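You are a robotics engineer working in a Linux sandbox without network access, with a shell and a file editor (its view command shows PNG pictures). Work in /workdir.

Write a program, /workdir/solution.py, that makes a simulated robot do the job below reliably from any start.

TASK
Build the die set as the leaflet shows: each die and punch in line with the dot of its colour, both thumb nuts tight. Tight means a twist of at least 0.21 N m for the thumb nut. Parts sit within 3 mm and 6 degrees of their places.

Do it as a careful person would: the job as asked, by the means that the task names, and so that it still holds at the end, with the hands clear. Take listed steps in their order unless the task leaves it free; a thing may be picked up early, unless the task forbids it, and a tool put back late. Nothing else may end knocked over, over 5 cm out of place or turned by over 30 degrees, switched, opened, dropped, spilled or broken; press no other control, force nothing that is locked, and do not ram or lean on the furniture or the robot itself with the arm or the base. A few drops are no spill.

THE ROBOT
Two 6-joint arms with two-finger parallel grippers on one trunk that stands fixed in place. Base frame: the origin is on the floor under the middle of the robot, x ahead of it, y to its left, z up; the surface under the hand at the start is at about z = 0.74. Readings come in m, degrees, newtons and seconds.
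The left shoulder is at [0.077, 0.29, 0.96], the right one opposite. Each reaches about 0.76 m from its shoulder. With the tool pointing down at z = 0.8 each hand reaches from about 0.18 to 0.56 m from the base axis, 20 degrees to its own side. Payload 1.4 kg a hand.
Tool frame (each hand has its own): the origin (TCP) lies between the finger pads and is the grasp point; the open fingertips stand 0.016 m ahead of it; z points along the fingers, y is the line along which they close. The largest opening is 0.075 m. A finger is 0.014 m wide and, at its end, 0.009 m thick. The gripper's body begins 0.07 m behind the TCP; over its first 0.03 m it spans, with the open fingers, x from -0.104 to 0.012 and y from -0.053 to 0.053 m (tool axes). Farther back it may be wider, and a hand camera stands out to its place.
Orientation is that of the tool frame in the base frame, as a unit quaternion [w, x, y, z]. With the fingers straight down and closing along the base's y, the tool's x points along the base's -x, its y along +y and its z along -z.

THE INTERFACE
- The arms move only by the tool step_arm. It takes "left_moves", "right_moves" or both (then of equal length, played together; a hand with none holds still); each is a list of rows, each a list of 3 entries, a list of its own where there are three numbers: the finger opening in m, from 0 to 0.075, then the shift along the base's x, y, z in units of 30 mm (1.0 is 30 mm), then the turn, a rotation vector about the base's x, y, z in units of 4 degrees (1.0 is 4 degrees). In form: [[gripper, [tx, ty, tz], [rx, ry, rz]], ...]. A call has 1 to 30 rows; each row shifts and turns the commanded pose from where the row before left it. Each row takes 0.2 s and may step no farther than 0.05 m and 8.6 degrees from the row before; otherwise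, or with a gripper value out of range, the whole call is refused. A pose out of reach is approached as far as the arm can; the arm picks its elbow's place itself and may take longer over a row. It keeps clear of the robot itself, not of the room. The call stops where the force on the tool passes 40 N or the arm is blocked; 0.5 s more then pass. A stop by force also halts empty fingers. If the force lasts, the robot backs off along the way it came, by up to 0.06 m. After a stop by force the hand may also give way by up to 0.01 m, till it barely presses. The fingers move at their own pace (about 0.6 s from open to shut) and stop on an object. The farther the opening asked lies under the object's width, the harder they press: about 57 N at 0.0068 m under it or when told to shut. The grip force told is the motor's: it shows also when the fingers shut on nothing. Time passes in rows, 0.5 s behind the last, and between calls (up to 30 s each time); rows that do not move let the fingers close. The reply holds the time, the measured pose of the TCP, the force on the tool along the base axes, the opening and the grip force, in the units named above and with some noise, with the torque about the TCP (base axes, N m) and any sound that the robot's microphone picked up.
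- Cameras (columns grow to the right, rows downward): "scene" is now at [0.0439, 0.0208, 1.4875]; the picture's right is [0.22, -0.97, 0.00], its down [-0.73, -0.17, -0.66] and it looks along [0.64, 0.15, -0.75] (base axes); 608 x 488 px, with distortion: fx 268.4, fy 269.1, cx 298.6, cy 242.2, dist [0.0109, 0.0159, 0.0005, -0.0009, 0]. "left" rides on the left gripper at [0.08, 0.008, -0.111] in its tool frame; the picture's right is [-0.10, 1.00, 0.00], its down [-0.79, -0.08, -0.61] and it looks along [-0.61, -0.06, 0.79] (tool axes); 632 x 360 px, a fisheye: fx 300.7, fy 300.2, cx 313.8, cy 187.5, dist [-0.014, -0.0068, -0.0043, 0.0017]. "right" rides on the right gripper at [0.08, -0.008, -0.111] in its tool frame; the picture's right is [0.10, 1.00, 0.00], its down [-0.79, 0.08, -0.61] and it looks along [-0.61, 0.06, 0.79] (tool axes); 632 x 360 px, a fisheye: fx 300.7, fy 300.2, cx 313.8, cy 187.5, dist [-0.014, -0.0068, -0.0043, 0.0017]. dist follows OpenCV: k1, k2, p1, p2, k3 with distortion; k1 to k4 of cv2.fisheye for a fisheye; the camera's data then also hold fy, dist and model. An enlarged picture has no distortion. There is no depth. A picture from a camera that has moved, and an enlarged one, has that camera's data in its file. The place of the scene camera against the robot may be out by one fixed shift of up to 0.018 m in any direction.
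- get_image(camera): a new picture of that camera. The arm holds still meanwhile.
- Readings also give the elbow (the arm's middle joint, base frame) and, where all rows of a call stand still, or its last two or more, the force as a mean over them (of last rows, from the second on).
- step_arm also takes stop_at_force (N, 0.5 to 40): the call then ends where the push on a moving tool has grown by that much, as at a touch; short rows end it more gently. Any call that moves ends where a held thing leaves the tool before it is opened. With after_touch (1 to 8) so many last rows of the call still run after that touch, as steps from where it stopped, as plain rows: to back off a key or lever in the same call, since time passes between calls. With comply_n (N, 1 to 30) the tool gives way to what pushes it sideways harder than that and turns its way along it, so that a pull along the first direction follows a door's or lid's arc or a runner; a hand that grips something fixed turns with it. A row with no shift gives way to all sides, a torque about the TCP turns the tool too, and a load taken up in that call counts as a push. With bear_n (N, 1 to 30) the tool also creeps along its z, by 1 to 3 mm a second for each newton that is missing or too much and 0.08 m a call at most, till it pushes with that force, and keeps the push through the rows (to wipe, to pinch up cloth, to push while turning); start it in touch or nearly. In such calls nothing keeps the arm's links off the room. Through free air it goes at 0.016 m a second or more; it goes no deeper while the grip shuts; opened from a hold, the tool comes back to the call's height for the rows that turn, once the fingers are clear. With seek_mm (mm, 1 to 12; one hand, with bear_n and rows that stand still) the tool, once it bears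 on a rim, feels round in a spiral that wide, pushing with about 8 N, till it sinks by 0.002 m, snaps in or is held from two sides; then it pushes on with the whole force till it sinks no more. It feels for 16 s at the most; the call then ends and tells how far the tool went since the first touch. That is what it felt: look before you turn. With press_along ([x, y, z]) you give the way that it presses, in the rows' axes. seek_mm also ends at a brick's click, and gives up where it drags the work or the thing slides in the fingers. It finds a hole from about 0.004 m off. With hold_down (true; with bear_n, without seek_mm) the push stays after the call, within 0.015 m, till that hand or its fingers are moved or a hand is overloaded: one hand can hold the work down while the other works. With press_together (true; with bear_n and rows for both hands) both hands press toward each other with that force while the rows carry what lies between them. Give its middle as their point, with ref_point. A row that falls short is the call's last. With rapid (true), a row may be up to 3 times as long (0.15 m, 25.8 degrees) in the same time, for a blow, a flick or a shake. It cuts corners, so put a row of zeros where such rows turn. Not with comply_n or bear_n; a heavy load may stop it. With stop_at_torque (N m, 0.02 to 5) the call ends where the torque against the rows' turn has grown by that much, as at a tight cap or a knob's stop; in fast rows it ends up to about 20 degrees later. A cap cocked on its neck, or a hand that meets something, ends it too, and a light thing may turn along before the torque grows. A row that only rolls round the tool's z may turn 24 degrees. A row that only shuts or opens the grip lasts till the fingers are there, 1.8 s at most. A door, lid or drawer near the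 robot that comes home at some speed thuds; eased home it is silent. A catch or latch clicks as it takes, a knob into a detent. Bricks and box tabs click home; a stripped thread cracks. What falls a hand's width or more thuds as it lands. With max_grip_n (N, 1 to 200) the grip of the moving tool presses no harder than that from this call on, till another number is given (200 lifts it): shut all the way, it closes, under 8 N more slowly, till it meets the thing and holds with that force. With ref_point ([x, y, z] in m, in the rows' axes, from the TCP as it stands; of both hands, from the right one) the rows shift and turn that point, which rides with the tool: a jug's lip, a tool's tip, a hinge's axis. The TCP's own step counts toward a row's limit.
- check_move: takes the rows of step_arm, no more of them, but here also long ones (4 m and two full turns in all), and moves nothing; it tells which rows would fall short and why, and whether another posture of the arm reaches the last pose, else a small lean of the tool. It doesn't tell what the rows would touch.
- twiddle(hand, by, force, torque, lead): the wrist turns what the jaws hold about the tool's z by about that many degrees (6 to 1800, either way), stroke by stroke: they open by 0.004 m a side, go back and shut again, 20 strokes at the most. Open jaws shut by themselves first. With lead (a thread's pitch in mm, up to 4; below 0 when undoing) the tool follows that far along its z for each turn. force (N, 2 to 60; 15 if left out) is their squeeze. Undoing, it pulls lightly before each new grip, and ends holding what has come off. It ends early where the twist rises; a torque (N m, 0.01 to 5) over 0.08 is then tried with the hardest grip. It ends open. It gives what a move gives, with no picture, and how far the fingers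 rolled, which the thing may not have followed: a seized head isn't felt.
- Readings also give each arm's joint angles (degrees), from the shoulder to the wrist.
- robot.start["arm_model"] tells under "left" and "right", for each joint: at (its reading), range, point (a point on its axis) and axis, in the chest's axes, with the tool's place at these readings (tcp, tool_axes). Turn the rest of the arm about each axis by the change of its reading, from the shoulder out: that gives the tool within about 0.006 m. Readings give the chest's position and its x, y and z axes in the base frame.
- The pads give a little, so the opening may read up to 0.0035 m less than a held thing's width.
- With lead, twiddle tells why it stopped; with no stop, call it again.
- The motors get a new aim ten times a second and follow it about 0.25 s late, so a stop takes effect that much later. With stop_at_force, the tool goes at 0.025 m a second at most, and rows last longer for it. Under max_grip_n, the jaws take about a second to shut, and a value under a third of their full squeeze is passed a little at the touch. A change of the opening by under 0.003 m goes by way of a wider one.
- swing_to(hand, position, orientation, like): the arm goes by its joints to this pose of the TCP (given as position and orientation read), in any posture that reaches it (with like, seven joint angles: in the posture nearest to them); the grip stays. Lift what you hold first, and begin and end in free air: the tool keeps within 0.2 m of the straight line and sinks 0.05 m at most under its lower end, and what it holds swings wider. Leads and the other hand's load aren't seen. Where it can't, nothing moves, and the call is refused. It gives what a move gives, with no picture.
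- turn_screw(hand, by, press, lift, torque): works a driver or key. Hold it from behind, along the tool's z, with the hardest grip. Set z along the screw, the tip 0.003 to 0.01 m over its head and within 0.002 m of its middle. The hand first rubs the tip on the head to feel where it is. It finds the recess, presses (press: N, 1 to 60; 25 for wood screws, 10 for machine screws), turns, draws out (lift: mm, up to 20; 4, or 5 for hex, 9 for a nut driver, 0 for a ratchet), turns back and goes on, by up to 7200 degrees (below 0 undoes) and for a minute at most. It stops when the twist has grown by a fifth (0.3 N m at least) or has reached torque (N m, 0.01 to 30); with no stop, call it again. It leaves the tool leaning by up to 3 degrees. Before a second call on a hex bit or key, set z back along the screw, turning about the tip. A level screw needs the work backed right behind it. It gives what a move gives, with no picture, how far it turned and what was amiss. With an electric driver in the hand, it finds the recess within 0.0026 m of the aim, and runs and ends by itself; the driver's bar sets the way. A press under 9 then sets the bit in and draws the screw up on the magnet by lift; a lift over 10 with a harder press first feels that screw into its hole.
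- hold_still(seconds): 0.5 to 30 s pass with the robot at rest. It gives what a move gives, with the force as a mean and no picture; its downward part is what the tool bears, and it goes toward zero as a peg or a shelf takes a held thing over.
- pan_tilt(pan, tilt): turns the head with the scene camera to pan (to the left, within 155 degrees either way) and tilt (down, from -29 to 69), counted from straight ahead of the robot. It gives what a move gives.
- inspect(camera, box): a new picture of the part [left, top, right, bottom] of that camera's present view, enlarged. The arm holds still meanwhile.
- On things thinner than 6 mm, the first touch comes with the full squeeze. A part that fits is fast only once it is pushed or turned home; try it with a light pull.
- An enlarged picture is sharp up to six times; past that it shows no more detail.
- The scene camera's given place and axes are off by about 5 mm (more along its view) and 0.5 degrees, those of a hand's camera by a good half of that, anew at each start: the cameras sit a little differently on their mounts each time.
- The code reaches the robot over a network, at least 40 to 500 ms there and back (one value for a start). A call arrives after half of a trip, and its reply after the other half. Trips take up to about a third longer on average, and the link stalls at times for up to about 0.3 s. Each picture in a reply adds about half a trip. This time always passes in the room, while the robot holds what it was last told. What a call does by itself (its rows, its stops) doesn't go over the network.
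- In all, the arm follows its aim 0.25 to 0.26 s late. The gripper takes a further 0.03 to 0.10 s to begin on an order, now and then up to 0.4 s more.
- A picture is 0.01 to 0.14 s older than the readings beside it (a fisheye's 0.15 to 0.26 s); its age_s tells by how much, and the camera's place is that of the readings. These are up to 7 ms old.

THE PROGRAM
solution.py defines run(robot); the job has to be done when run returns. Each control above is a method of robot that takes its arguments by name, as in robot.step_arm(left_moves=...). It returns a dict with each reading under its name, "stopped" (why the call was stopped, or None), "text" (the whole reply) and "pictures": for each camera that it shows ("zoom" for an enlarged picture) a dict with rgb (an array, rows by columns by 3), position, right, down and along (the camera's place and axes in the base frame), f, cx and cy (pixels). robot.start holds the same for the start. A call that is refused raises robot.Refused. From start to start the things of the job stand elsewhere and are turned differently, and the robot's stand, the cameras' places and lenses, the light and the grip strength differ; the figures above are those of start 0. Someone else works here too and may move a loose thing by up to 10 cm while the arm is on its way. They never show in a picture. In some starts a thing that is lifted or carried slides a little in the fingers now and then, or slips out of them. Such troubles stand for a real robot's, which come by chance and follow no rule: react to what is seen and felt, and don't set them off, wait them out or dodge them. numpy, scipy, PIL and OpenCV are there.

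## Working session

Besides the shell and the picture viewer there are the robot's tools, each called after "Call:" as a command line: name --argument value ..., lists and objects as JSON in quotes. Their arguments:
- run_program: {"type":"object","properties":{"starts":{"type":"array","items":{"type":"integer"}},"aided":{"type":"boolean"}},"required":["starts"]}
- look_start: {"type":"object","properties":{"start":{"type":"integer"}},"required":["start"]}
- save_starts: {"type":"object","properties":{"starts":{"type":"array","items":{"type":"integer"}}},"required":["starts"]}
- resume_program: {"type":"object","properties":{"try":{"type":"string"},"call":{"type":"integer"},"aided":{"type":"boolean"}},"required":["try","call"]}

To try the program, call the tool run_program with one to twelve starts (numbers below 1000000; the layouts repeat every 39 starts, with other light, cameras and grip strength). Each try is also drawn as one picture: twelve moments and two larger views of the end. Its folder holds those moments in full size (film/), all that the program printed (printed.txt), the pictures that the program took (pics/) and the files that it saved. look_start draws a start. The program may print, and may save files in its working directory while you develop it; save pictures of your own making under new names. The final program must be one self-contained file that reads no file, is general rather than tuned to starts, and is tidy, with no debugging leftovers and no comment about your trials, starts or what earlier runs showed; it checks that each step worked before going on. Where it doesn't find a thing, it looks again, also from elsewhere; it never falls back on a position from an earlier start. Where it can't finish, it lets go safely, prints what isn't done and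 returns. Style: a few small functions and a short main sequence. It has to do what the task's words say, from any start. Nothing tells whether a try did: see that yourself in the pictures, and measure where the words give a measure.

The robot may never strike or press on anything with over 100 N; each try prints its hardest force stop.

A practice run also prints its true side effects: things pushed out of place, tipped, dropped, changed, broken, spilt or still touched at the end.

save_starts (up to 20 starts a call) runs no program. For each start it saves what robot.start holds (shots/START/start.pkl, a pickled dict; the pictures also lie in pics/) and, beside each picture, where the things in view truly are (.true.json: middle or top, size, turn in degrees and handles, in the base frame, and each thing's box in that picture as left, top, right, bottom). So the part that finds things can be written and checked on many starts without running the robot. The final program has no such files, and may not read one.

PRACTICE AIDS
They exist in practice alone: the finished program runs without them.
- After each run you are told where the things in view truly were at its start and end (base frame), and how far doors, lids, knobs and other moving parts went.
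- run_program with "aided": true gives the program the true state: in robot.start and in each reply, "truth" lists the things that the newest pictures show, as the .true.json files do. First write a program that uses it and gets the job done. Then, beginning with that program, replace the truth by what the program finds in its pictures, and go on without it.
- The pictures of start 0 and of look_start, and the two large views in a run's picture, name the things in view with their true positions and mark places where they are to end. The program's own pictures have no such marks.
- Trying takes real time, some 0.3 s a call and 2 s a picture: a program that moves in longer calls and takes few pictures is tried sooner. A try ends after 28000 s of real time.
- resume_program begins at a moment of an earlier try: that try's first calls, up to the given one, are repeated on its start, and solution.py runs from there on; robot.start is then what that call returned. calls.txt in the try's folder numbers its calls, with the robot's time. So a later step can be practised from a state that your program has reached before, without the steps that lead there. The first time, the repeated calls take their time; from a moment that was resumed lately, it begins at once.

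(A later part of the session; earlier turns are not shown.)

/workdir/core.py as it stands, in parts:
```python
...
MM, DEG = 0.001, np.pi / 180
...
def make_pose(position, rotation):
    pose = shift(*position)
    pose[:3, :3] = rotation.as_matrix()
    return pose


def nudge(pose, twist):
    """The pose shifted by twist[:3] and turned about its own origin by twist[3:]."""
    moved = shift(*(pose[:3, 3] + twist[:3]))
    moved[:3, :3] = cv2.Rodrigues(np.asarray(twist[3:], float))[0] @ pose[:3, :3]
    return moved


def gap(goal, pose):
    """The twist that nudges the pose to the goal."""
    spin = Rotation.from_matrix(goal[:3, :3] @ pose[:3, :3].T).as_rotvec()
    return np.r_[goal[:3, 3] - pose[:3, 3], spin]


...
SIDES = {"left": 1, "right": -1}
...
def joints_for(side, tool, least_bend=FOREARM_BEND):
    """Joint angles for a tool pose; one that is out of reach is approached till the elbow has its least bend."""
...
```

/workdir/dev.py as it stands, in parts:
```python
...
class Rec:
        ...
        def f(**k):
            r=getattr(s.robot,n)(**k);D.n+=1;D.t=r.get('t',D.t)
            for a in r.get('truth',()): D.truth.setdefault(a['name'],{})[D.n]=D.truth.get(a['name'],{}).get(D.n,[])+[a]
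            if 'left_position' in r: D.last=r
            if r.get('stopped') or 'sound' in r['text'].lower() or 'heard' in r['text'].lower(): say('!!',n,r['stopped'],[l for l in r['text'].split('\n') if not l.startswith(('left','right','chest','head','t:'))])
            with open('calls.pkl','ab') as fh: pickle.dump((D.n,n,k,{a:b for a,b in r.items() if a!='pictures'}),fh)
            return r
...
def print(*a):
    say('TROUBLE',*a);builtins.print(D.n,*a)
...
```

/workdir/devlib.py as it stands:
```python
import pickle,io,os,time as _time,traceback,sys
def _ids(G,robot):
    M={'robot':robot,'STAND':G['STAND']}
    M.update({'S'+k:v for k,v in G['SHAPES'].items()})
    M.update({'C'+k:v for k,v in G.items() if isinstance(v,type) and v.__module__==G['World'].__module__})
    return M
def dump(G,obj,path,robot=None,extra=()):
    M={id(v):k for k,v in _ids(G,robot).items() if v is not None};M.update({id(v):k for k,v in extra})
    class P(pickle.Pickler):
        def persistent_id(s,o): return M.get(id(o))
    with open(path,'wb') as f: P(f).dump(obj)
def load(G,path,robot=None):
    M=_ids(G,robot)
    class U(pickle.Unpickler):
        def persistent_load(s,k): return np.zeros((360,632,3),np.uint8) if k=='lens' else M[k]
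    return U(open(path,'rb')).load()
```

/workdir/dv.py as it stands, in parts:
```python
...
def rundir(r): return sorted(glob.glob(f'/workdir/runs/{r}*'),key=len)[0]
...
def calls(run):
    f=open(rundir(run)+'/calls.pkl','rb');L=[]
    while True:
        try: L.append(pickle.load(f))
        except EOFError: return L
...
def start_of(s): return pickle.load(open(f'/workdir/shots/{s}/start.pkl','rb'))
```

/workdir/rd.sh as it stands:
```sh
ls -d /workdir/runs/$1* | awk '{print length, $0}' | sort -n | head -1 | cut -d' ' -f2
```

View /workdir/runs/038_start53/film.png

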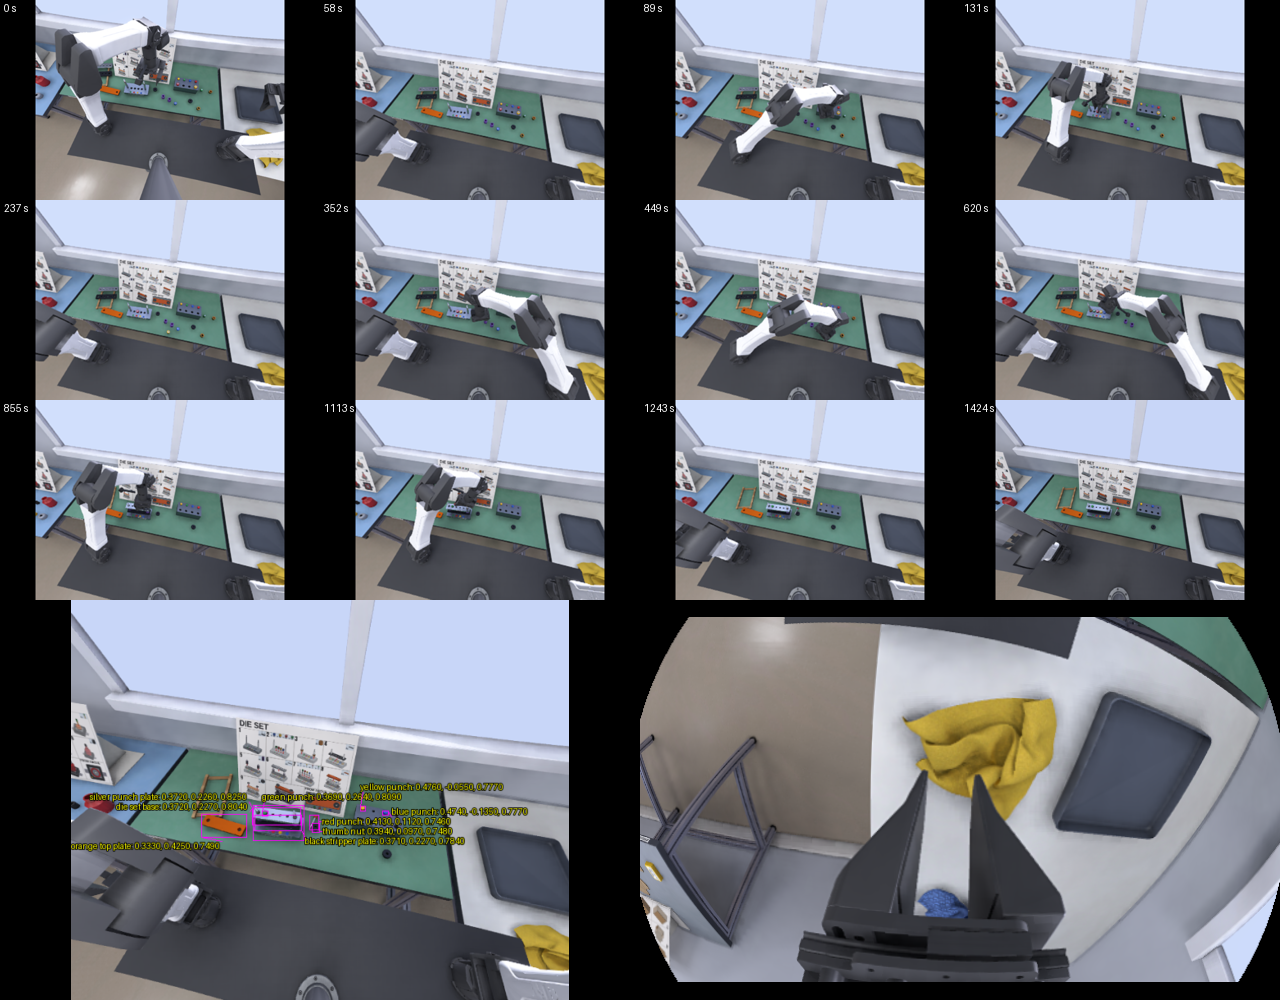

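```bash
cd /workdir; cat > cmd2.py <<'E'
"""python cmd2.py run hand from to: the commanded pose summed from the rows, against the readings"""
from dv import *
run,h,a,b=sys.argv[1],sys.argv[2],int(sys.argv[3]),int(sys.argv[4]);C=calls(run);side=SIDES[h]
def P(r): w,x,y,z=r[h+'_orientation'];return make_pose(r[h+'_position'],Rotation.from_quat([x,y,z,w]))
cmd=None;snaps={int(f[-8:-4]) for f in glob.glob(rundir(run)+'/snap/[0-9]*.pkl')}
for n,name,k,r in C:
    if name=='step_arm' and h+'_moves' in k:
        if cmd is None: cmd=P(start_of(int(run.split('start')[1])%39))
        for g,t,ro in k[h+'_moves']: cmd=nudge(cmd,np.r_[np.array(t)*.03,np.array(ro)*4*DEG])
        if r['stopped']: cmd=P(r)
        if a<=n<=b:
            d=gap(cmd,P(r));print(n,len(k[h+'_moves']),'q',np.delete(r[h+'_joint angles'],2),'cmdq-q',(joints_for(side,cmd)/DEG-np.delete(r[h+'_joint angles'],2)).round(1),'d',(d[:3]/MM).round(1),'F',r[h+'_force'],[l for l in r['text'].split('\n') if not l.startswith(('left','right','chest','head','t:'))])
    elif a<=n<=b and n in snaps and cmd is not None:
        arm=[x for x in load(vars(sys.modules['core']),f'{rundir(run)}/snap/{n:04d}.pkl')[0].arms if x.name==h][0];d=gap(arm.aim,cmd);print(n,'   aim-cmd',(d[:3]/MM).round(1),(d[3:]/DEG).round(1))
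E
timeout 100 python cmd2.py 038_start53 left 546 580 | cut -c1-230; timeout 100 python cmd2.py 038_start45 left 522 540 | cut -c1-230
```

```text
546 5 q [ 27.7  38.2  90.   70.9 109.4 -37. ] cmdq-q [ 8.2 -7.9  9.3 -2.3 -5.2  7.5] d [-52.2 -37.5   7.1] F [0.7, 2.5, 2.6] []
547    aim-cmd [ 48.7  37.8 -18. ] [ 3.8  2.5 -0.1]
548 2 q [ 27.5  38.3  89.9  71.  109.2 -36.4] cmdq-q [ 7.8 -7.7  8.4 -2.3 -5.1  7.9] d [-47.8 -38.8   8. ] F [-6.1, 6.2, 0.7] []
549 13 q [ 27.5  38.7  89.3  71.4 109.1 -36.4] cmdq-q [ 7.8 -8.1  9.  -2.7 -5.   7.9] d [-48.4 -38.5   8.1] F [-3.9, 5.3, 2.6] []
550    aim-cmd [ 48.7  37.8 -18. ] [ 3.7  2.6 -0.1]
551 2 q [ 27.4  38.7  89.2  71.5 109.  -35.8] cmdq-q [ 7.6 -7.7  8.5 -2.6 -5.2  8.2] d [-47.6 -38.6   7.6] F [-5.8, 5.3, 2.3] []
552 13 q [ 27.3  39.2  88.6  72.  108.9 -35.3] cmdq-q [ 7.7 -8.2  9.1 -3.1 -5.1  7.7] d [-48.2 -38.3   7.6] F [-1.4, 2.2, 2.5] []
553    aim-cmd [ 48.7  37.8 -18. ] [ 3.7  2.7 -0.1]
554 6 q [ 27.8  35.2  82.2  78.9 106.8 -35.4] cmdq-q [ 7.6 -9.5  7.9  2.2 -2.1  7.6] d [-54.1 -25.5  27.5] F [-1.3, 0.5, -1.6] []
555 1 q [ 28.4  35.2  81.9  77.  104.7 -35.3] cmdq-q [ 7.4 -9.   8.2  0.9 -1.7  7.5] d [-51.8 -25.5  22.6] F [1.9, -1.3, -1.3] []
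556 3 q [ 28.1  35.3  82.   79.2 106.3 -35.4] cmdq-q [ 7.  -8.3  9.2  1.7 -1.5  7.1] d [-55.8 -18.2  18.5] F [1.0, -1.1, 0.8] []
557 1 q [ 28.5  35.2  81.7  77.1 104.2 -35.2] cmdq-q [ 7.6 -8.9  8.1  1.1 -1.7  7.4] d [-52.7 -26.1  22.7] F [3.3, -2.7, 0.2] []
558 1 q [ 28.5  35.2  81.7  76.9 104.2 -35.2] cmdq-q [ 7.6 -8.9  8.1  1.3 -1.7  7.4] d [-53.2 -25.8  23. ] F [1.0, -0.3, -0.5] []
559 4 q [ 29.   34.2  79.1  77.4 102.1 -34.9] cmdq-q [ 7.6 -9.3  7.3  1.9 -1.2  7.5] d [-53.3 -25.3  28.5] F [0.2, 0.5, -1.5] []
560 1 q [ 29.4  34.2  79.   75.  100.  -34.8] cmdq-q [ 7.6 -8.9  8.   0.6 -0.8  7.8] d [-53.5 -25.9  22.9] F [2.6, -0.9, -0.6] []
561 3 q [ 29.2  34.3  79.1  77.5 101.7 -35. ] cmdq-q [ 7.1 -8.1  8.4  1.7 -0.8  7.1] d [-55.6 -19.1  18.6] F [-1.6, 0.2, -0.4] []
562 1 q [ 29.5  34.2  79.   75.3  99.7 -34.6] cmdq-q [ 7.6 -8.9  7.9  0.4 -0.9  7.5] d [-52.4 -26.5  22.5] F [-2.2, 2.7, -2.4] []
563 1 q [ 29.5  34.2  79.   75.3  99.7 -34.7] cmdq-q [ 7.6 -8.9  7.9  0.4 -0.9  7.6] d [-52.4 -26.4  22.5] F [-1.7, 2.1, -2.2] []
564 4 q [ 29.9  33.1  71.5  80.6  97.8 -34.2] cmdq-q [ 7.6 -9.2  6.8  1.7 -0.6  7.6] d [-55.2 -25.1  28.9] F [4.6, -2.9, -2.0] []
565 1 q [ 30.2  33.1  71.4  77.5  95.9 -33.6] cmdq-q [ 7.5 -8.8  8.1  0.6 -0.2  7.5] d [-55.8 -24.9  22.3] F [1.2, 0.0, -0.4] []
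566 3 q [ 30.   33.2  71.2  81.   97.2 -34. ] cmdq-q [ 7.1 -7.9  7.5  1.1  0.2  6.9] d [-52.3 -20.5  20.3] F [-5.3, 3.3, -1.4] []
567 1 q [ 30.3  33.2  71.1  78.2  95.3 -33.5] cmdq-q [ 7.5 -8.8  8.1  0.2 -0.2  7.6] d [-54.7 -25.5  21.6] F [-2.0, 2.7, -1.8] []
568 1 q [ 30.4  33.1  71.1  77.9  95.4 -33.5] cmdq-q [ 7.4 -8.7  8.1  0.5 -0.3  7.6] d [-56.  -24.6  21.5] F [4.1, -0.8, 0.8] []
569 23 q [-82.5 -17.  115.2  77.7  90.4   2.6] cmdq-q [-17.2  -4.7  -1.5   6.3  -1.  -16. ] d [-54.9 -25.8  20.1] F [2.7, 2.0, 2.2] []
570 1 q [-80.3 -23.4 119.4  76.3  90.8   5.3] cmdq-q [-18.3  -5.3  -1.8   6.2  -1.8 -18. ] d [-54.  -23.2  19.7] F [-0.5, 4.8, 3.4] []
571 3 q [-82.8 -16.8 115.5  77.5  90.3   2.9] cmdq-q [-16.6  -4.1  -2.6   6.3  -0.9 -16.7] d [-55.  -21.9  22.4] F [1.3, -2.9, -3.1] []
572 1 q [-80.5 -23.  119.5  76.1  90.6   5.6] cmdq-q [-18.3  -5.5  -1.6   6.2  -1.6 -17.9] d [-54.5 -24.3  19.4] F [-2.0, 2.6, 2.3] []
573 1 q [-80.4 -23.3 119.6  76.1  90.6   5.6] cmdq-q [-18.4  -5.2  -1.7   6.2  -1.6 -17.9] d [-54.5 -23.3  19.5] F [-1.1, 1.4, 0.8] []
574 4 q [-82.9 -16.9 115.5  77.5  90.2   2.6] cmdq-q [-16.6  -4.   -2.6   6.3  -0.9 -16.4] d [-54.7 -21.2  22.4] F [0.8, -2.7, -2.7] []
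575 1 q [-80.7 -23.5 119.7  76.1  90.6   5.1] cmdq-q [-18.3  -5.1  -1.8   6.3  -1.8 -17.8] d [-53.9 -23.6  19.4] F [-1.6, 3.7, 3.6] []
576 3 q [-83.1 -16.9 115.5  77.6  90.2   2.5] cmdq-q [-16.3  -4.   -2.6   6.2  -0.8 -16.3] d [-54.4 -21.4  22.5] F [-0.3, -2.7, -1.9] []
577 1 q [-81.  -23.4 119.4  76.2  90.5   4.8] cmdq-q [-18.2  -5.1  -1.5   6.2  -1.7 -17.6] d [-53.1 -24.1  18.5] F [-0.7, 2.4, 2.2] []
578 1 q [-80.5 -23.9 120.   76.1  90.8   5.4] cmdq-q [-18.7  -4.6  -2.1   6.3  -2.  -18.2] d [-53.9 -22.4  19.4] F [-3.5, -0.9, -0.6] []
579 16 q [ 16.1   2.  104.8  58.4  91.9   8.2] cmdq-q [ 8.9 -8.7  3.5  5.   3.1  8. ] d [-49.9 -25.   21.3] F [-3.6, 1.8, -2.1] []
580 1 q [ 18.6   1.2 107.   53.7  93.1  11.2] cmdq-q [ 9.6 -9.6  3.9  5.7  4.1  9. ] d [-54.8 -23.1  22.4] F [5.8, 1.0, 2.1] []
522 23 q [56.6 39.9 57.6 83.7 90.   6.2] cmdq-q [-0.1 -0.1 -0.8  0.1  0.5 -0.3] d [ 3.1 -0.6  3.5] F [-4.3, 5.7, -2.7] []
523    aim-cmd [-3.4 -0.8 -5.4] [0.8 0.8 0.2]
524 13 q [ 54.5 -22.6 145.5  38.9 129.   61.8] cmdq-q [-0.6 -0.9 -0.1 -0.2  1.  -0.8] d [4.7 2.2 5.2] F [1.0, -3.5, 1.3] []
525    aim-cmd [-3.4 -0.8 -5.5] [-0.4  1.   0.1]
526 22 q [ 54.2  13.9 136.2   5.5 132.8  67.2] cmdq-q [ 0.2  2.1  2.7  1.8 -3.7 -7. ] d [-27.7  23.  -29.1] F [0.5, -0.7, 2.1] []
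527 2 q [ 54.1  13.8 133.5   3.1 136.8  72.5] cmdq-q [ 0.  -0.5  2.3  2.7 -3.  -6. ] d [-20.8  16.6 -17.1] F [-0.7, 0.0, -1.8] []
528 1 q [ 54.   13.8 133.5   2.9 136.8  72.5] cmdq-q [ 0.1 -0.5  2.3  2.9 -3.  -6. ] d [-21.6  16.9 -17.5] F [-0.9, -1.1, -1.9] []
530 23 q [-80.6 -18.3 108.5  83.5  88.5  15.1] cmdq-q [ -3.5   7.3   1.   -3.3   1.6 -14.4] d [-23.6  19.6 -25.8] F [-0.6, 2.2, 2.9] []
531 2 q [-72.8 -25.2 106.3  86.4  89.5  33.4] cmdq-q [ -6.5   6.6   1.   -2.5  -0.5 -17.2] d [-24.5  20.8 -21.5] F [-1.4, 0.8, -3.6] []
532 1 q [-72.6 -25.2 106.   86.6  89.5  33.5] cmdq-q [ -6.7   6.6   1.3  -2.7  -0.5 -17.3] d [-25.   20.9 -22.6] F [0.1, 0.3, -3.2] []
534 17 q [-59.6 -27.8 104.3  87.4  93.7  49.4] cmdq-q [ 54.7  15.   12.7 -20.9  -1.7 -49.3] d [ 107.1 -103.6  -96.9] F [-1.9, 1.2, -0.4] []
535 13 q [-61.6 -27.9 104.   87.4  93.7  50.7] cmdq-q [ 4.1  0.7 -1.3  0.6  1.4  0.5] d [ 7.  -3.7  3.2] F [1.6, -0.8, -3.1] []
536 25 q [50.3 35.2 65.7 68.7 90.   3.8] cmdq-q [ 0.2  2.7 -4.2  1.4 -0.1 -4.6] d [ 7.5 -6.3 -0.9] F [-3.7, 5.4, -1.9] []
537    aim-cmd [-4.2 -0.1 -4.9] [0.5 0.7 1. ]
538 17 q [-14.6  -7.  121.3  66.   92.7  44.6] cmdq-q [ 1.8  1.5 -1.1 -0.3  0.1 -1.6] d [ 5.7 -4.3 -1.1] F [3.0, 0.0, 1.4] []
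539    aim-cmd [-4.6  1.  -3.8] [-0.5  0.2  1.6]
540 16 q [-10.3 -19.1 130.4  57.8  74.5 -50.2] cmdq-q [ 2.4  0.5 -0.2 -1.4  0.2 -2.3] d [ 8.4 -5.6 -0.6] F [2.4, 1.3, 1.8] []
```

```bash
cd /workdir && cat src/60_arm.py
```

```text
# ---------------------------------------------------------------- moving an arm

PARKED = np.array([-85, -10, 110, 80, 90, 0]) * DEG
JOINT_LAG = np.array([0.25, 0.2, 0.2, 0.33, 0.38, 0.35]) * DEG
LAG_BY_LOAD = np.array([0, 0.056, 0.045, 0.1, 0.1, 0.1]) * DEG
JOINT_GIVE = 1 / np.array([80, 80, 80, 40, 10, 10])
BENDS = np.array([0.1, 0.15, 0.25, 0.5, 0.5, 0.8]) * DEG
FULL_OPENING, RUNG = 75 * MM, 8 * MM
WRIST_BALLS = np.array([[0, 0, 0, 45], [-35, 0, 35, 38], [-76, -12, 74, 36], [-76, 12, 74, 36]]) * MM


@cache
def hand_cloud(opening):
    """Balls (x, y, z, radius) that stand for the gripper, with the opening in mm."""
    steps = [box((back, front), side * (opening / 2 + np.array([0, thickness])), zs)
             for back, front, thickness, *zs in FINGER_STEPS for side in (-1, 1)]
    solids, balls = steps + [PALM, SLIDE], []
    for solid, (spacing, radius) in zip(solids, 4 * [(4.5 * MM, 0)] + 8 * [(6.5 * MM, 0.5 * MM)]):
        points = solid.skin(spacing)
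        depths = [(points @ other.planes[:, :3].T + other.planes[:, 3]).max(1) for other in solids]
        balls += [[*point, radius] for point in points[(np.array(depths) < 0.01 * MM).sum(0) == 1]]
    camera = [[88, y, -121, 17] for y in (-7, 7)] + [[x, 0, -123, 11] for x in range(0, 80, 13)]
    return np.vstack([balls, np.array(camera + [[-44, 0, z, 40] for z in (-115, -140, -170)]) * MM])


def clearances(points, radii, solids, reach=25 * MM):
    """For each set of balls and each solid near any of them, the distance between them, up to the reach."""
    rows, grown = [np.full(len(points), reach)], reach + radii
    low, high = (points - grown[:, None]).min(1), (points + grown[:, None]).max(1)
    for solid, pose in solids:
        corners = carry(pose, solid.corners)
        least, most = corners.min(0), corners.max(0)
        sets = np.flatnonzero(((low < most) & (high > least)).all(1))
        if len(sets):
            near = np.ones((len(sets), len(radii)), bool)
            for axis in (X, Y, Z):
                near &= np.abs(points[sets, :, axis] - (least + most)[axis] / 2) < (most - least)[axis] / 2 + grown
            which, ball = np.nonzero(near)
            planes = solid.planes @ inv(pose)
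            distances = (planes[:, :3] @ points[sets[which], ball].T + planes[:, 3:]).max(0) - radii[ball]
            rows.append(np.full(len(points), reach))
            np.minimum.at(rows[-1], sets[which], distances)
    return np.array(rows).T


class Arm:
    def __init__(self, robot, world, name):
        self.robot, self.world, self.name, self.side = robot, world, name, SIDES[name]
        self.aim, self.moves = self.read_pose(robot.start), 4
        self.tool = Tool(world.belief, self.side, self.read_joints(robot.start))
        self.lens = robot.start["pictures"][name]
        self.camera = Frame(world.belief, self.tool, inv(self.aim) @ camera_pose(self.lens), sigmas(3, 0.35))
        self.opening = self.width = FULL_OPENING
        self.held = None

    def read_pose(self, reply):
        w, x, y, z = reply[f"{self.name}_orientation"]
        return make_pose(reply[f"{self.name}_position"], Rotation.from_quat([x, y, z, w]))

    def read_joints(self, reply):
        """The joint readings, made finer by the reading of the tool's pose."""
        q = np.delete(reply[f"{self.name}_joint angles"], 2) * DEG
        frames, weights = links(self.side, q), 0.03 * DEG / sigmas(0.05, 0.07)
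        twists = joint_twists(self.side, frames) * weights[:, None]
        rest = gap(self.read_pose(reply), frames[-1]) * weights
        return q + np.linalg.solve(twists.T @ twists + np.eye(6), twists.T @ rest)

    def read(self, reply):
        self.tool.moved(self.read_joints(reply))
        self.width = reply[f"{self.name}_width"]

    def resume(self, reply):
        """Goes on from where a call that ends by itself has left the hand."""
        self.read(reply)
        self.aim, self.moves = self.read_pose(reply), 0

    def blinds(self):
        opening = round(self.width / MM)
        return [PALM, *finger(-1, opening), *finger(1, opening)]

    def rows_to(self, poses):
        """Rows that lead the aim through the poses, in steps that the robot takes without rounding."""
        rows, grain = [], sigmas(0.1, 0.01)
        for pose in poses:
            step = gap(pose, self.aim)
            for left in range(int(max(norm(step[:3]) / (49 * MM), norm(step[3:]) / (8.4 * DEG))) + 1, 0, -1):
                step = (gap(pose, self.aim) / left / grain).round() * grain
                rows.append([float(self.opening), (step[:3] / 0.03).tolist(), (step[3:] / (4 * DEG)).tolist()])
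                self.aim = nudge(self.aim, step)
        return rows

    def send(self, poses, **stops):
        """Leads the aim through the poses; tells whether it stopped at a twist that it was told to stop at."""
        rows = self.rows_to(poses)
        for first in range(0, len(rows), 30):
            reply = self.robot.step_arm(**{f"{self.name}_moves": rows[first:first + 30]}, **stops)
            if reply["stopped"]:
                self.resume(reply)
                if stops and ("torque" in reply["stopped"] or "twist" in reply["stopped"]):
                    return True
                raise Trouble(f"the {self.name} arm {reply['stopped']}")
            self.read(reply)
        return False

    def lag(self, q):
        """How far friction lets each joint trail its aim."""
        return JOINT_LAG + LAG_BY_LOAD * np.abs(self.tool.torques(q))

    def droop(self, q):
        """How far the load draws each joint off its aim."""
        return JOINT_GIVE * load_torques(self.side, links(self.side, q), *self.tool.load)

    def follow(self, path, stride, free=True, again=True, **stops):
        """Leads the joints along the path, allowing for lag and droop; free moves show where the aim truly is."""
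        start, runs = self.tool.q, path - path[np.maximum(np.arange(len(path)) - 3, 0)]
        leads = self.lag(path[-1]) * np.sign(runs) * (np.abs(runs) > 0.05 * DEG)
        aims = path + leads - [self.droop(q) for q in path]
        aims[0], lead = joints_for(self.side, self.aim), leads[-1]
        aims = np.clip(aims, *(JOINT_RANGE + [0.3 * DEG, -0.3 * DEG]).T)
        poses = links(self.side, spaced(self.side, aims, stride))[-1]
        stopped = self.send([*poses[1:], poses[-1]], **stops)
        if free:
            wanted, reached = links(self.side, np.array([path[-1], self.tool.q]))[-1]
            excess = norm(gap(wanted, reached)[:3]) - (14 + 2 * self.tool.load[0] if self.moves > 1 else 25) * MM
            if excess > 0:
                self.send([reached])
                if again and excess < 15 * MM:
                    return self.follow(np.array([self.tool.q, path[-1]]), 10 * MM, again=False)
                raise Trouble(f"the {self.name} arm is held up")
            strain, lag = aims[-1] + self.droop(path[-1]) - self.tool.q, self.lag(self.tool.q)
            slid = (np.abs(self.tool.q - start) > 0.4 * DEG) & (lead != 0)
            surplus = strain - np.where(slid, lead, np.clip(strain, -lag, lag))
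            self.aim = links(self.side, aims[-1] - surplus / min(self.moves + 1, 5))[-1]
            self.moves += slid.sum() > 2
        return stopped

    def sweep(self, poses, stride, free=True, **stops):
        """Moves the tool along a curve, given by poses that lie close together."""
        ways = np.sign(np.gradient(self.tool.rough_joints(poses), axis=0))
        return self.follow(np.array(list(map(self.tool.exact_joints, poses, ways))), stride, free, **stops)

    def joints_to(self, pose):
        rough = self.tool.exact_joints(pose, self.tool.way)
        return self.tool.exact_joints(pose, np.clip(self.tool.way + (rough - self.tool.q) / (0.25 * DEG), -1, 1))

    def slide(self, pose, stride=15 * MM, free=True):
        """Moves the tool along a straight line to the pose."""
        here, end = self.tool.pose, self.joints_to(pose)
        twist = gap(pose, here)
        shares = np.linspace(0, 1, int(norm(twist[:3]) / (8 * MM)) + 2)
        path = self.tool.rough_joints(np.array([nudge(here, twist * share) for share in shares]))
        path += np.outer(1 - shares, self.tool.q - path[0]) + np.outer(shares, end - path[-1])
        self.follow(path, stride, free)

    def miss(self, pose, point):
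        """How far a point of the tool is from where the pose would have it."""
        return (carry(pose, point[None]) - carry(self.tool.pose, point[None]))[0]

    def settle(self, pose, across, up=1.5 * MM, point=np.zeros(3), tries=5):
        """Brings the tool to the pose, within the given distances across and up."""
        for _ in range(tries):
            miss = self.miss(pose, point)
            if norm(miss[:2]) < across and abs(miss[Z]) < up and norm(gap(pose, self.tool.pose)[3:]) < 1.2 * DEG:
                return True
            self.slide(pose)
        return False

    def rise(self, height, stride=15 * MM):
        self.slide(up(height, self.tool.pose), stride)

    def stir(self, radius):
        """Leads the aim twice round a small level circle."""
        angles = np.arange(12) * 60 * DEG
        self.send([*shift(radius * np.cos(angles), radius * np.sin(angles)) @ self.aim, self.aim])

    def grip(self, opening):
        self.opening = opening
        self.send([self.aim])

    def gaps(self, tools, balls, solids):
        """The distances of the solids from the wrist and from these balls of the tool, at each of its poses."""
        wrists = links(self.side, joints_for(self.side, tools))[3]
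        points = [carry(poses.astype(np.float32), cloud[:, :3].astype(np.float32))
                  for poses, cloud in ((tools, balls), (wrists, WRIST_BALLS))]
        return clearances(np.concatenate(points, 1), np.r_[balls[:, 3], WRIST_BALLS[:, 3]], solids)

    def room(self, path, solids):
        """The least distance of the arm and its load from the solids, at each of these joint readings."""
        tools = links(self.side, path + self.world.belief.mean[self.tool.offset])[-1]
        balls = hand_cloud(round((self.width if self.held else self.opening) / MM))
        if self.held:
            load = carry(self.held.seen_from(self.tool)[0], self.held.shape.skin)
            balls = np.vstack([balls, np.c_[load, np.zeros(len(load))]])
        return self.gaps(self.tool.locate(path[-1], np.zeros(6))[0] @ inv(tools[-1]) @ tools, balls, solids).min(1)

    def ladder(self, q, solids):
        """A way up from these joint readings: straight if that is clear, else bending back to where there is room."""
        frames, (ups, backs) = links(self.side, q), np.mgrid[:21, :21] * RUNG
        poses = shift(-backs * frames[0][X, X], -backs * frames[0][Y, X], ups) @ frames[-1]
        least, most = np.minimum(JOINT_RANGE[:, 0] + 6 * DEG, q), np.maximum(JOINT_RANGE[:, 1] - 3 * DEG, q)
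        cells = np.clip(joints_for(self.side, poses, least[2]), least, most)
        room = self.room(cells[:, 0], solids)
        if (room > min(room[0] - 1 * MM, 15 * MM)).all():
            return cells[:, 0]
        room = self.room(cells.reshape(-1, 6), solids).reshape(ups.shape)
        tolls = 1 + (12 * MM / np.maximum(room - min(room[0, 0], 0) + 1 * MM, 0.05 * MM)) ** 2
        ways = {(0, 0): (0, [(0, 0)])}
        for i, j in list(np.ndindex(ups.shape))[1:]:
            cost, way = min(ways[cell] for cell in ((i - 1, j), (i, j - 1), (i - 1, j - 1)) if cell in ways)
            ways[i, j] = cost + tolls[i, j], way + [(i, j)]
        return np.array([cells[cell] for cell in min(ways[len(ups) - 1, j] for j in range(len(ups)))[1]])

    def squeeze(self, path, solids):
        """The room that is wanted along the path, which is less near its ends, and the room that there is."""
        places, room = links(self.side, path)[-1][:, :3, 3], self.room(path, solids)
        from_ends = norm(places[:, None, :2] - places[[0, -1], :2], axis=2)
        return np.minimum((room[[0, -1]] - 3 * MM + 0.4 * from_ends).min(1), 22 * MM), room

    def eased(self, path, solids):
        """The path, bent at random where it is narrowest while that helps, and the room along it."""
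        (wanted, room), rng = self.squeeze(path, solids), np.random.default_rng(0)
        rows, wanted = np.arange(len(path)), np.minimum(wanted + 2 * MM, 8 * MM)
        for _ in range(500):
            lacks = shortfall(wanted, room)
            if lacks.max() < 0.3:
                break
            middle = rng.choice(rows, p=lacks / lacks.sum())
            knots = np.clip(middle + rng.integers(2, 9, 3) * [-1, 0, 1], 0, rows[-1])
            bump = np.interp(rows, knots, [0, np.diff(knots).min(), 0], 0, 0)
            bent, moved, its_room = path + np.outer(bump, rng.normal(size=6) * BENDS), bump > 0, room.copy()
            if moved.any() and (np.abs(bent - JOINT_RANGE.mean(1)) < np.ptp(JOINT_RANGE, axis=1) / 2)[moved].all():
                its_room[moved] = self.room(bent[moved], solids)
                if shortfall(wanted, its_room).sum() + kinks(bent) < lacks.sum() + kinks(path):
                    path, room = bent, its_room
        return path, room

    def thread(self, path, solids):
        """Follows the path, slowly where it is narrow."""
        path, room = self.eased(path, solids)
        if room.min() < min(room[0] - 1 * MM, room[-1] - 1 * MM, 1.5 * MM):
            raise Trouble(f"there is no clear way for the {self.name} arm")
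        to_go = np.linspace(4 * MM * len(path), 0, len(path))
        strides = np.minimum(4 * MM + 1.6 * minimum_filter1d(room, 3), 8 * MM + to_go)
        self.follow(path, np.clip(strides, 7 * MM, (32 if self.held else 42) * MM))

    def travel(self, goal):
        """Goes by the joints to these readings on the lowest way that is clear."""
        solids, best = self.world.solids(self.held), (np.inf, None)
        ascent, descent = (drawn_in(self.ladder(q, solids)) for q in (self.tool.q, goal))
        for out, back in sorted(product(range(0, len(ascent), 5), range(0, len(descent), 5)), key=sum):
            if best[0] > 0.02 * (out + back):
                path = spaced(self.side, np.vstack([ascent[:out + 1], descent[back::-1]]), 10 * MM)
                cost = shortfall(*self.squeeze(path, solids)).max() + 0.02 * (out + back)
                best = min(best, (cost, path), key=lambda way: way[0])
        self.thread(best[1], solids)

    def way_out(self, q, solids):
        """The rungs up from these joint readings to where there is room."""
        rungs = self.ladder(q, solids)
        return rungs[:1 + np.argmax(np.minimum(self.room(rungs, solids), 15 * MM))]

    def retreat(self):
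        solids = self.world.solids(self.held)
        rungs = self.way_out(self.tool.q, solids)
        if len(rungs) > 1:
            self.thread(rungs, solids)

    def is_parked(self):
        return np.abs(self.tool.q - PARKED).max() < 3 * DEG

    def park(self):
        if not self.is_parked():
            self.travel(PARKED)
        self.opening = self.opening if self.held else FULL_OPENING

    def view(self, points, least=190):
        """An enlarged picture round these points of the base frame, out of the middle of the camera's view."""
        rays = carry(inv(self.camera.pose), points)
        aside = norm(rays[:, :2], axis=1, keepdims=True) + 1e-9
        pixels = [self.lens["cx"], self.lens["cy"]] + self.lens["f"] * np.arctan2(aside, rays[:, 2:]) * rays[:, :2] / aside
        size = np.array(self.lens["rgb"].shape[1::-1]) - 1
        low, high = (size - size.min()) / 2, (size + size.min()) / 2
        pixels = np.clip(pixels, low, high)
        half = np.clip(np.ptp(pixels, axis=0).max() + 30, least, size.min()) / 2
        middle = np.clip((pixels.min(0) + pixels.max(0)) / 2, low + half, high - half)
        area = np.r_[middle - half, middle + half].round().astype(int).tolist()
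        return as_view(self.robot.inspect(camera=self.name, box=area)["pictures"]["zoom"], self.camera)

    def see_fingers(self):
        """Learns from the open fingers' outline how the camera sits on the hand."""
        view = self.view(carry(self.tool.pose, box((0, 1), (-45, 45), (-10, 20)).corners))
        guess, jacobian = self.tool.seen_from(self.camera)
        fit = Fitter(view, FINGER_OUTLINES, None, guess, self.tool.doubt(self.camera), []).run()
        if fit.score > SURE_FIT:
            self.world.belief.learn(jacobian, fit.information, fit.pull)
        return fit.score > SURE_FIT


def shortfall(wanted, room):
    """How badly the room falls short of what is wanted."""
    lack = np.maximum(wanted - room, 0)
    return lack / np.maximum(room - np.minimum(wanted, 0) + 3 * MM, 1 * MM)


def kinks(path):
    return 0.004 * np.sum((np.diff(path, 2, axis=0) / BENDS) ** 2)


def drawn_in(path):
    """The joint path, carried on till the arm is folded as when it is parked."""
    return np.vstack([path[:-1], np.linspace(path[-1], np.r_[path[-1, 0], PARKED[1:4], path[-1, 4:]], 11)])


def spaced(side, path, stride):
    """The joint path in even rows, none of which takes the tool farther than the stride or turns it much."""
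    shares = np.linspace(0, len(path) - 1, 8 * len(path) + 17)
    fine = np.array([np.interp(shares, np.arange(len(path)), column) for column in path.T]).T
    poses = links(side, fine)[-1]
    shifts = norm(np.diff(poses[:, :3, 3], axis=0), axis=1)
    turns = norm(np.diff(poses[:, :3, :3], axis=0), axis=(1, 2)) / np.sqrt(2)
    strides = np.interp(shares[1:], np.arange(len(path)), np.broadcast_to(stride, len(path)))
    turns = np.maximum(turns, 0.85 * np.abs(np.diff(fine, axis=0)).max(1))
    rows = np.r_[0, np.cumsum(np.maximum(shifts / strides, turns / np.minimum(7.5 * DEG, strides / 0.11)) + 1e-9)]
    marks = np.linspace(0, rows[-1], int(rows[-1]) + 2)
    return np.array([np.interp(marks, rows, column) for column in fine.T]).T
```

```bash
cd /workdir && cat cmd2.py && cat lg.sh && cat sm.sh && ls src && wc -l src/*
```

```text
"""python cmd2.py run hand from to: the commanded pose summed from the rows, against the readings"""
from dv import *
run,h,a,b=sys.argv[1],sys.argv[2],int(sys.argv[3]),int(sys.argv[4]);C=calls(run);side=SIDES[h]
def P(r): w,x,y,z=r[h+'_orientation'];return make_pose(r[h+'_position'],Rotation.from_quat([x,y,z,w]))
cmd=None;snaps={int(f[-8:-4]) for f in glob.glob(rundir(run)+'/snap/[0-9]*.pkl')}
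for n,name,k,r in C:
    if name=='step_arm' and h+'_moves' in k:
        if cmd is None: cmd=P(start_of(int(run.split('start')[1])%39))
        for g,t,ro in k[h+'_moves']: cmd=nudge(cmd,np.r_[np.array(t)*.03,np.array(ro)*4*DEG])
        if r['stopped']: cmd=P(r)
        if a<=n<=b:
            d=gap(cmd,P(r));print(n,len(k[h+'_moves']),'q',np.delete(r[h+'_joint angles'],2),'cmdq-q',(joints_for(side,cmd)/DEG-np.delete(r[h+'_joint angles'],2)).round(1),'d',(d[:3]/MM).round(1),'F',r[h+'_force'],[l for l in r['text'].split('\n') if not l.startswith(('left','right','chest','head','t:'))])
    elif a<=n<=b and n in snaps and cmd is not None:
        arm=[x for x in load(vars(sys.modules['core']),f'{rundir(run)}/snap/{n:04d}.pkl')[0].arms if x.name==h][0];d=gap(arm.aim,cmd);print(n,'   aim-cmd',(d[:3]/MM).round(1),(d[3:]/DEG).round(1))
# lg.sh run from to [grep -v pattern]
awk -v a=$2 -v b=$3 '$1>=a && $1<=b' $(bash /workdir/rd.sh $1)/dev.log | grep -v "${4:-XXXX}" | sed 's/  */ /g; s/\[ /[/g; s/ \]/]/g' | cut -c1-${W:-130}
# sm.sh run [from]: one line per pick
grep 'PICK\|PUT\|result\|TROUB\|release\|NUT' $(bash /workdir/rd.sh $1)/dev.log | awk -v a=${2:-0} '$1>=a' | sed 's/  */ /g; s/\[ /[/g; s/ \]/]/g' | awk '/PICK/{s=$0; sub(/.*PICK/,"",s); sub(/\[.*/,"",s); printf "\n%s%s",$1,s} /PUT/{printf "-> %s ",($0~/None/?"bench":($0~/holder/?"holder":"set"))} /release/{printf "rel %s ",$4} /result/{sub(/.*\[/,"["); printf "%s ",$0} /TROUB/{printf "!%s ",$1} /NUT/{printf "\n%s",$0}'; echo
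10_geometry.py
20_shapes.py
30_belief.py
40_vision.py
50_world.py
60_arm.py
70_plan.py
80_job.py
85_nuts.py
90_main.py
   172 src/10_geometry.py
   165 src/20_shapes.py
   147 src/30_belief.py
   251 src/40_vision.py
   265 src/50_world.py
   327 src/60_arm.py
   275 src/70_plan.py
   392 src/80_job.py
    90 src/85_nuts.py
    37 src/90_main.py
  2121 total
```

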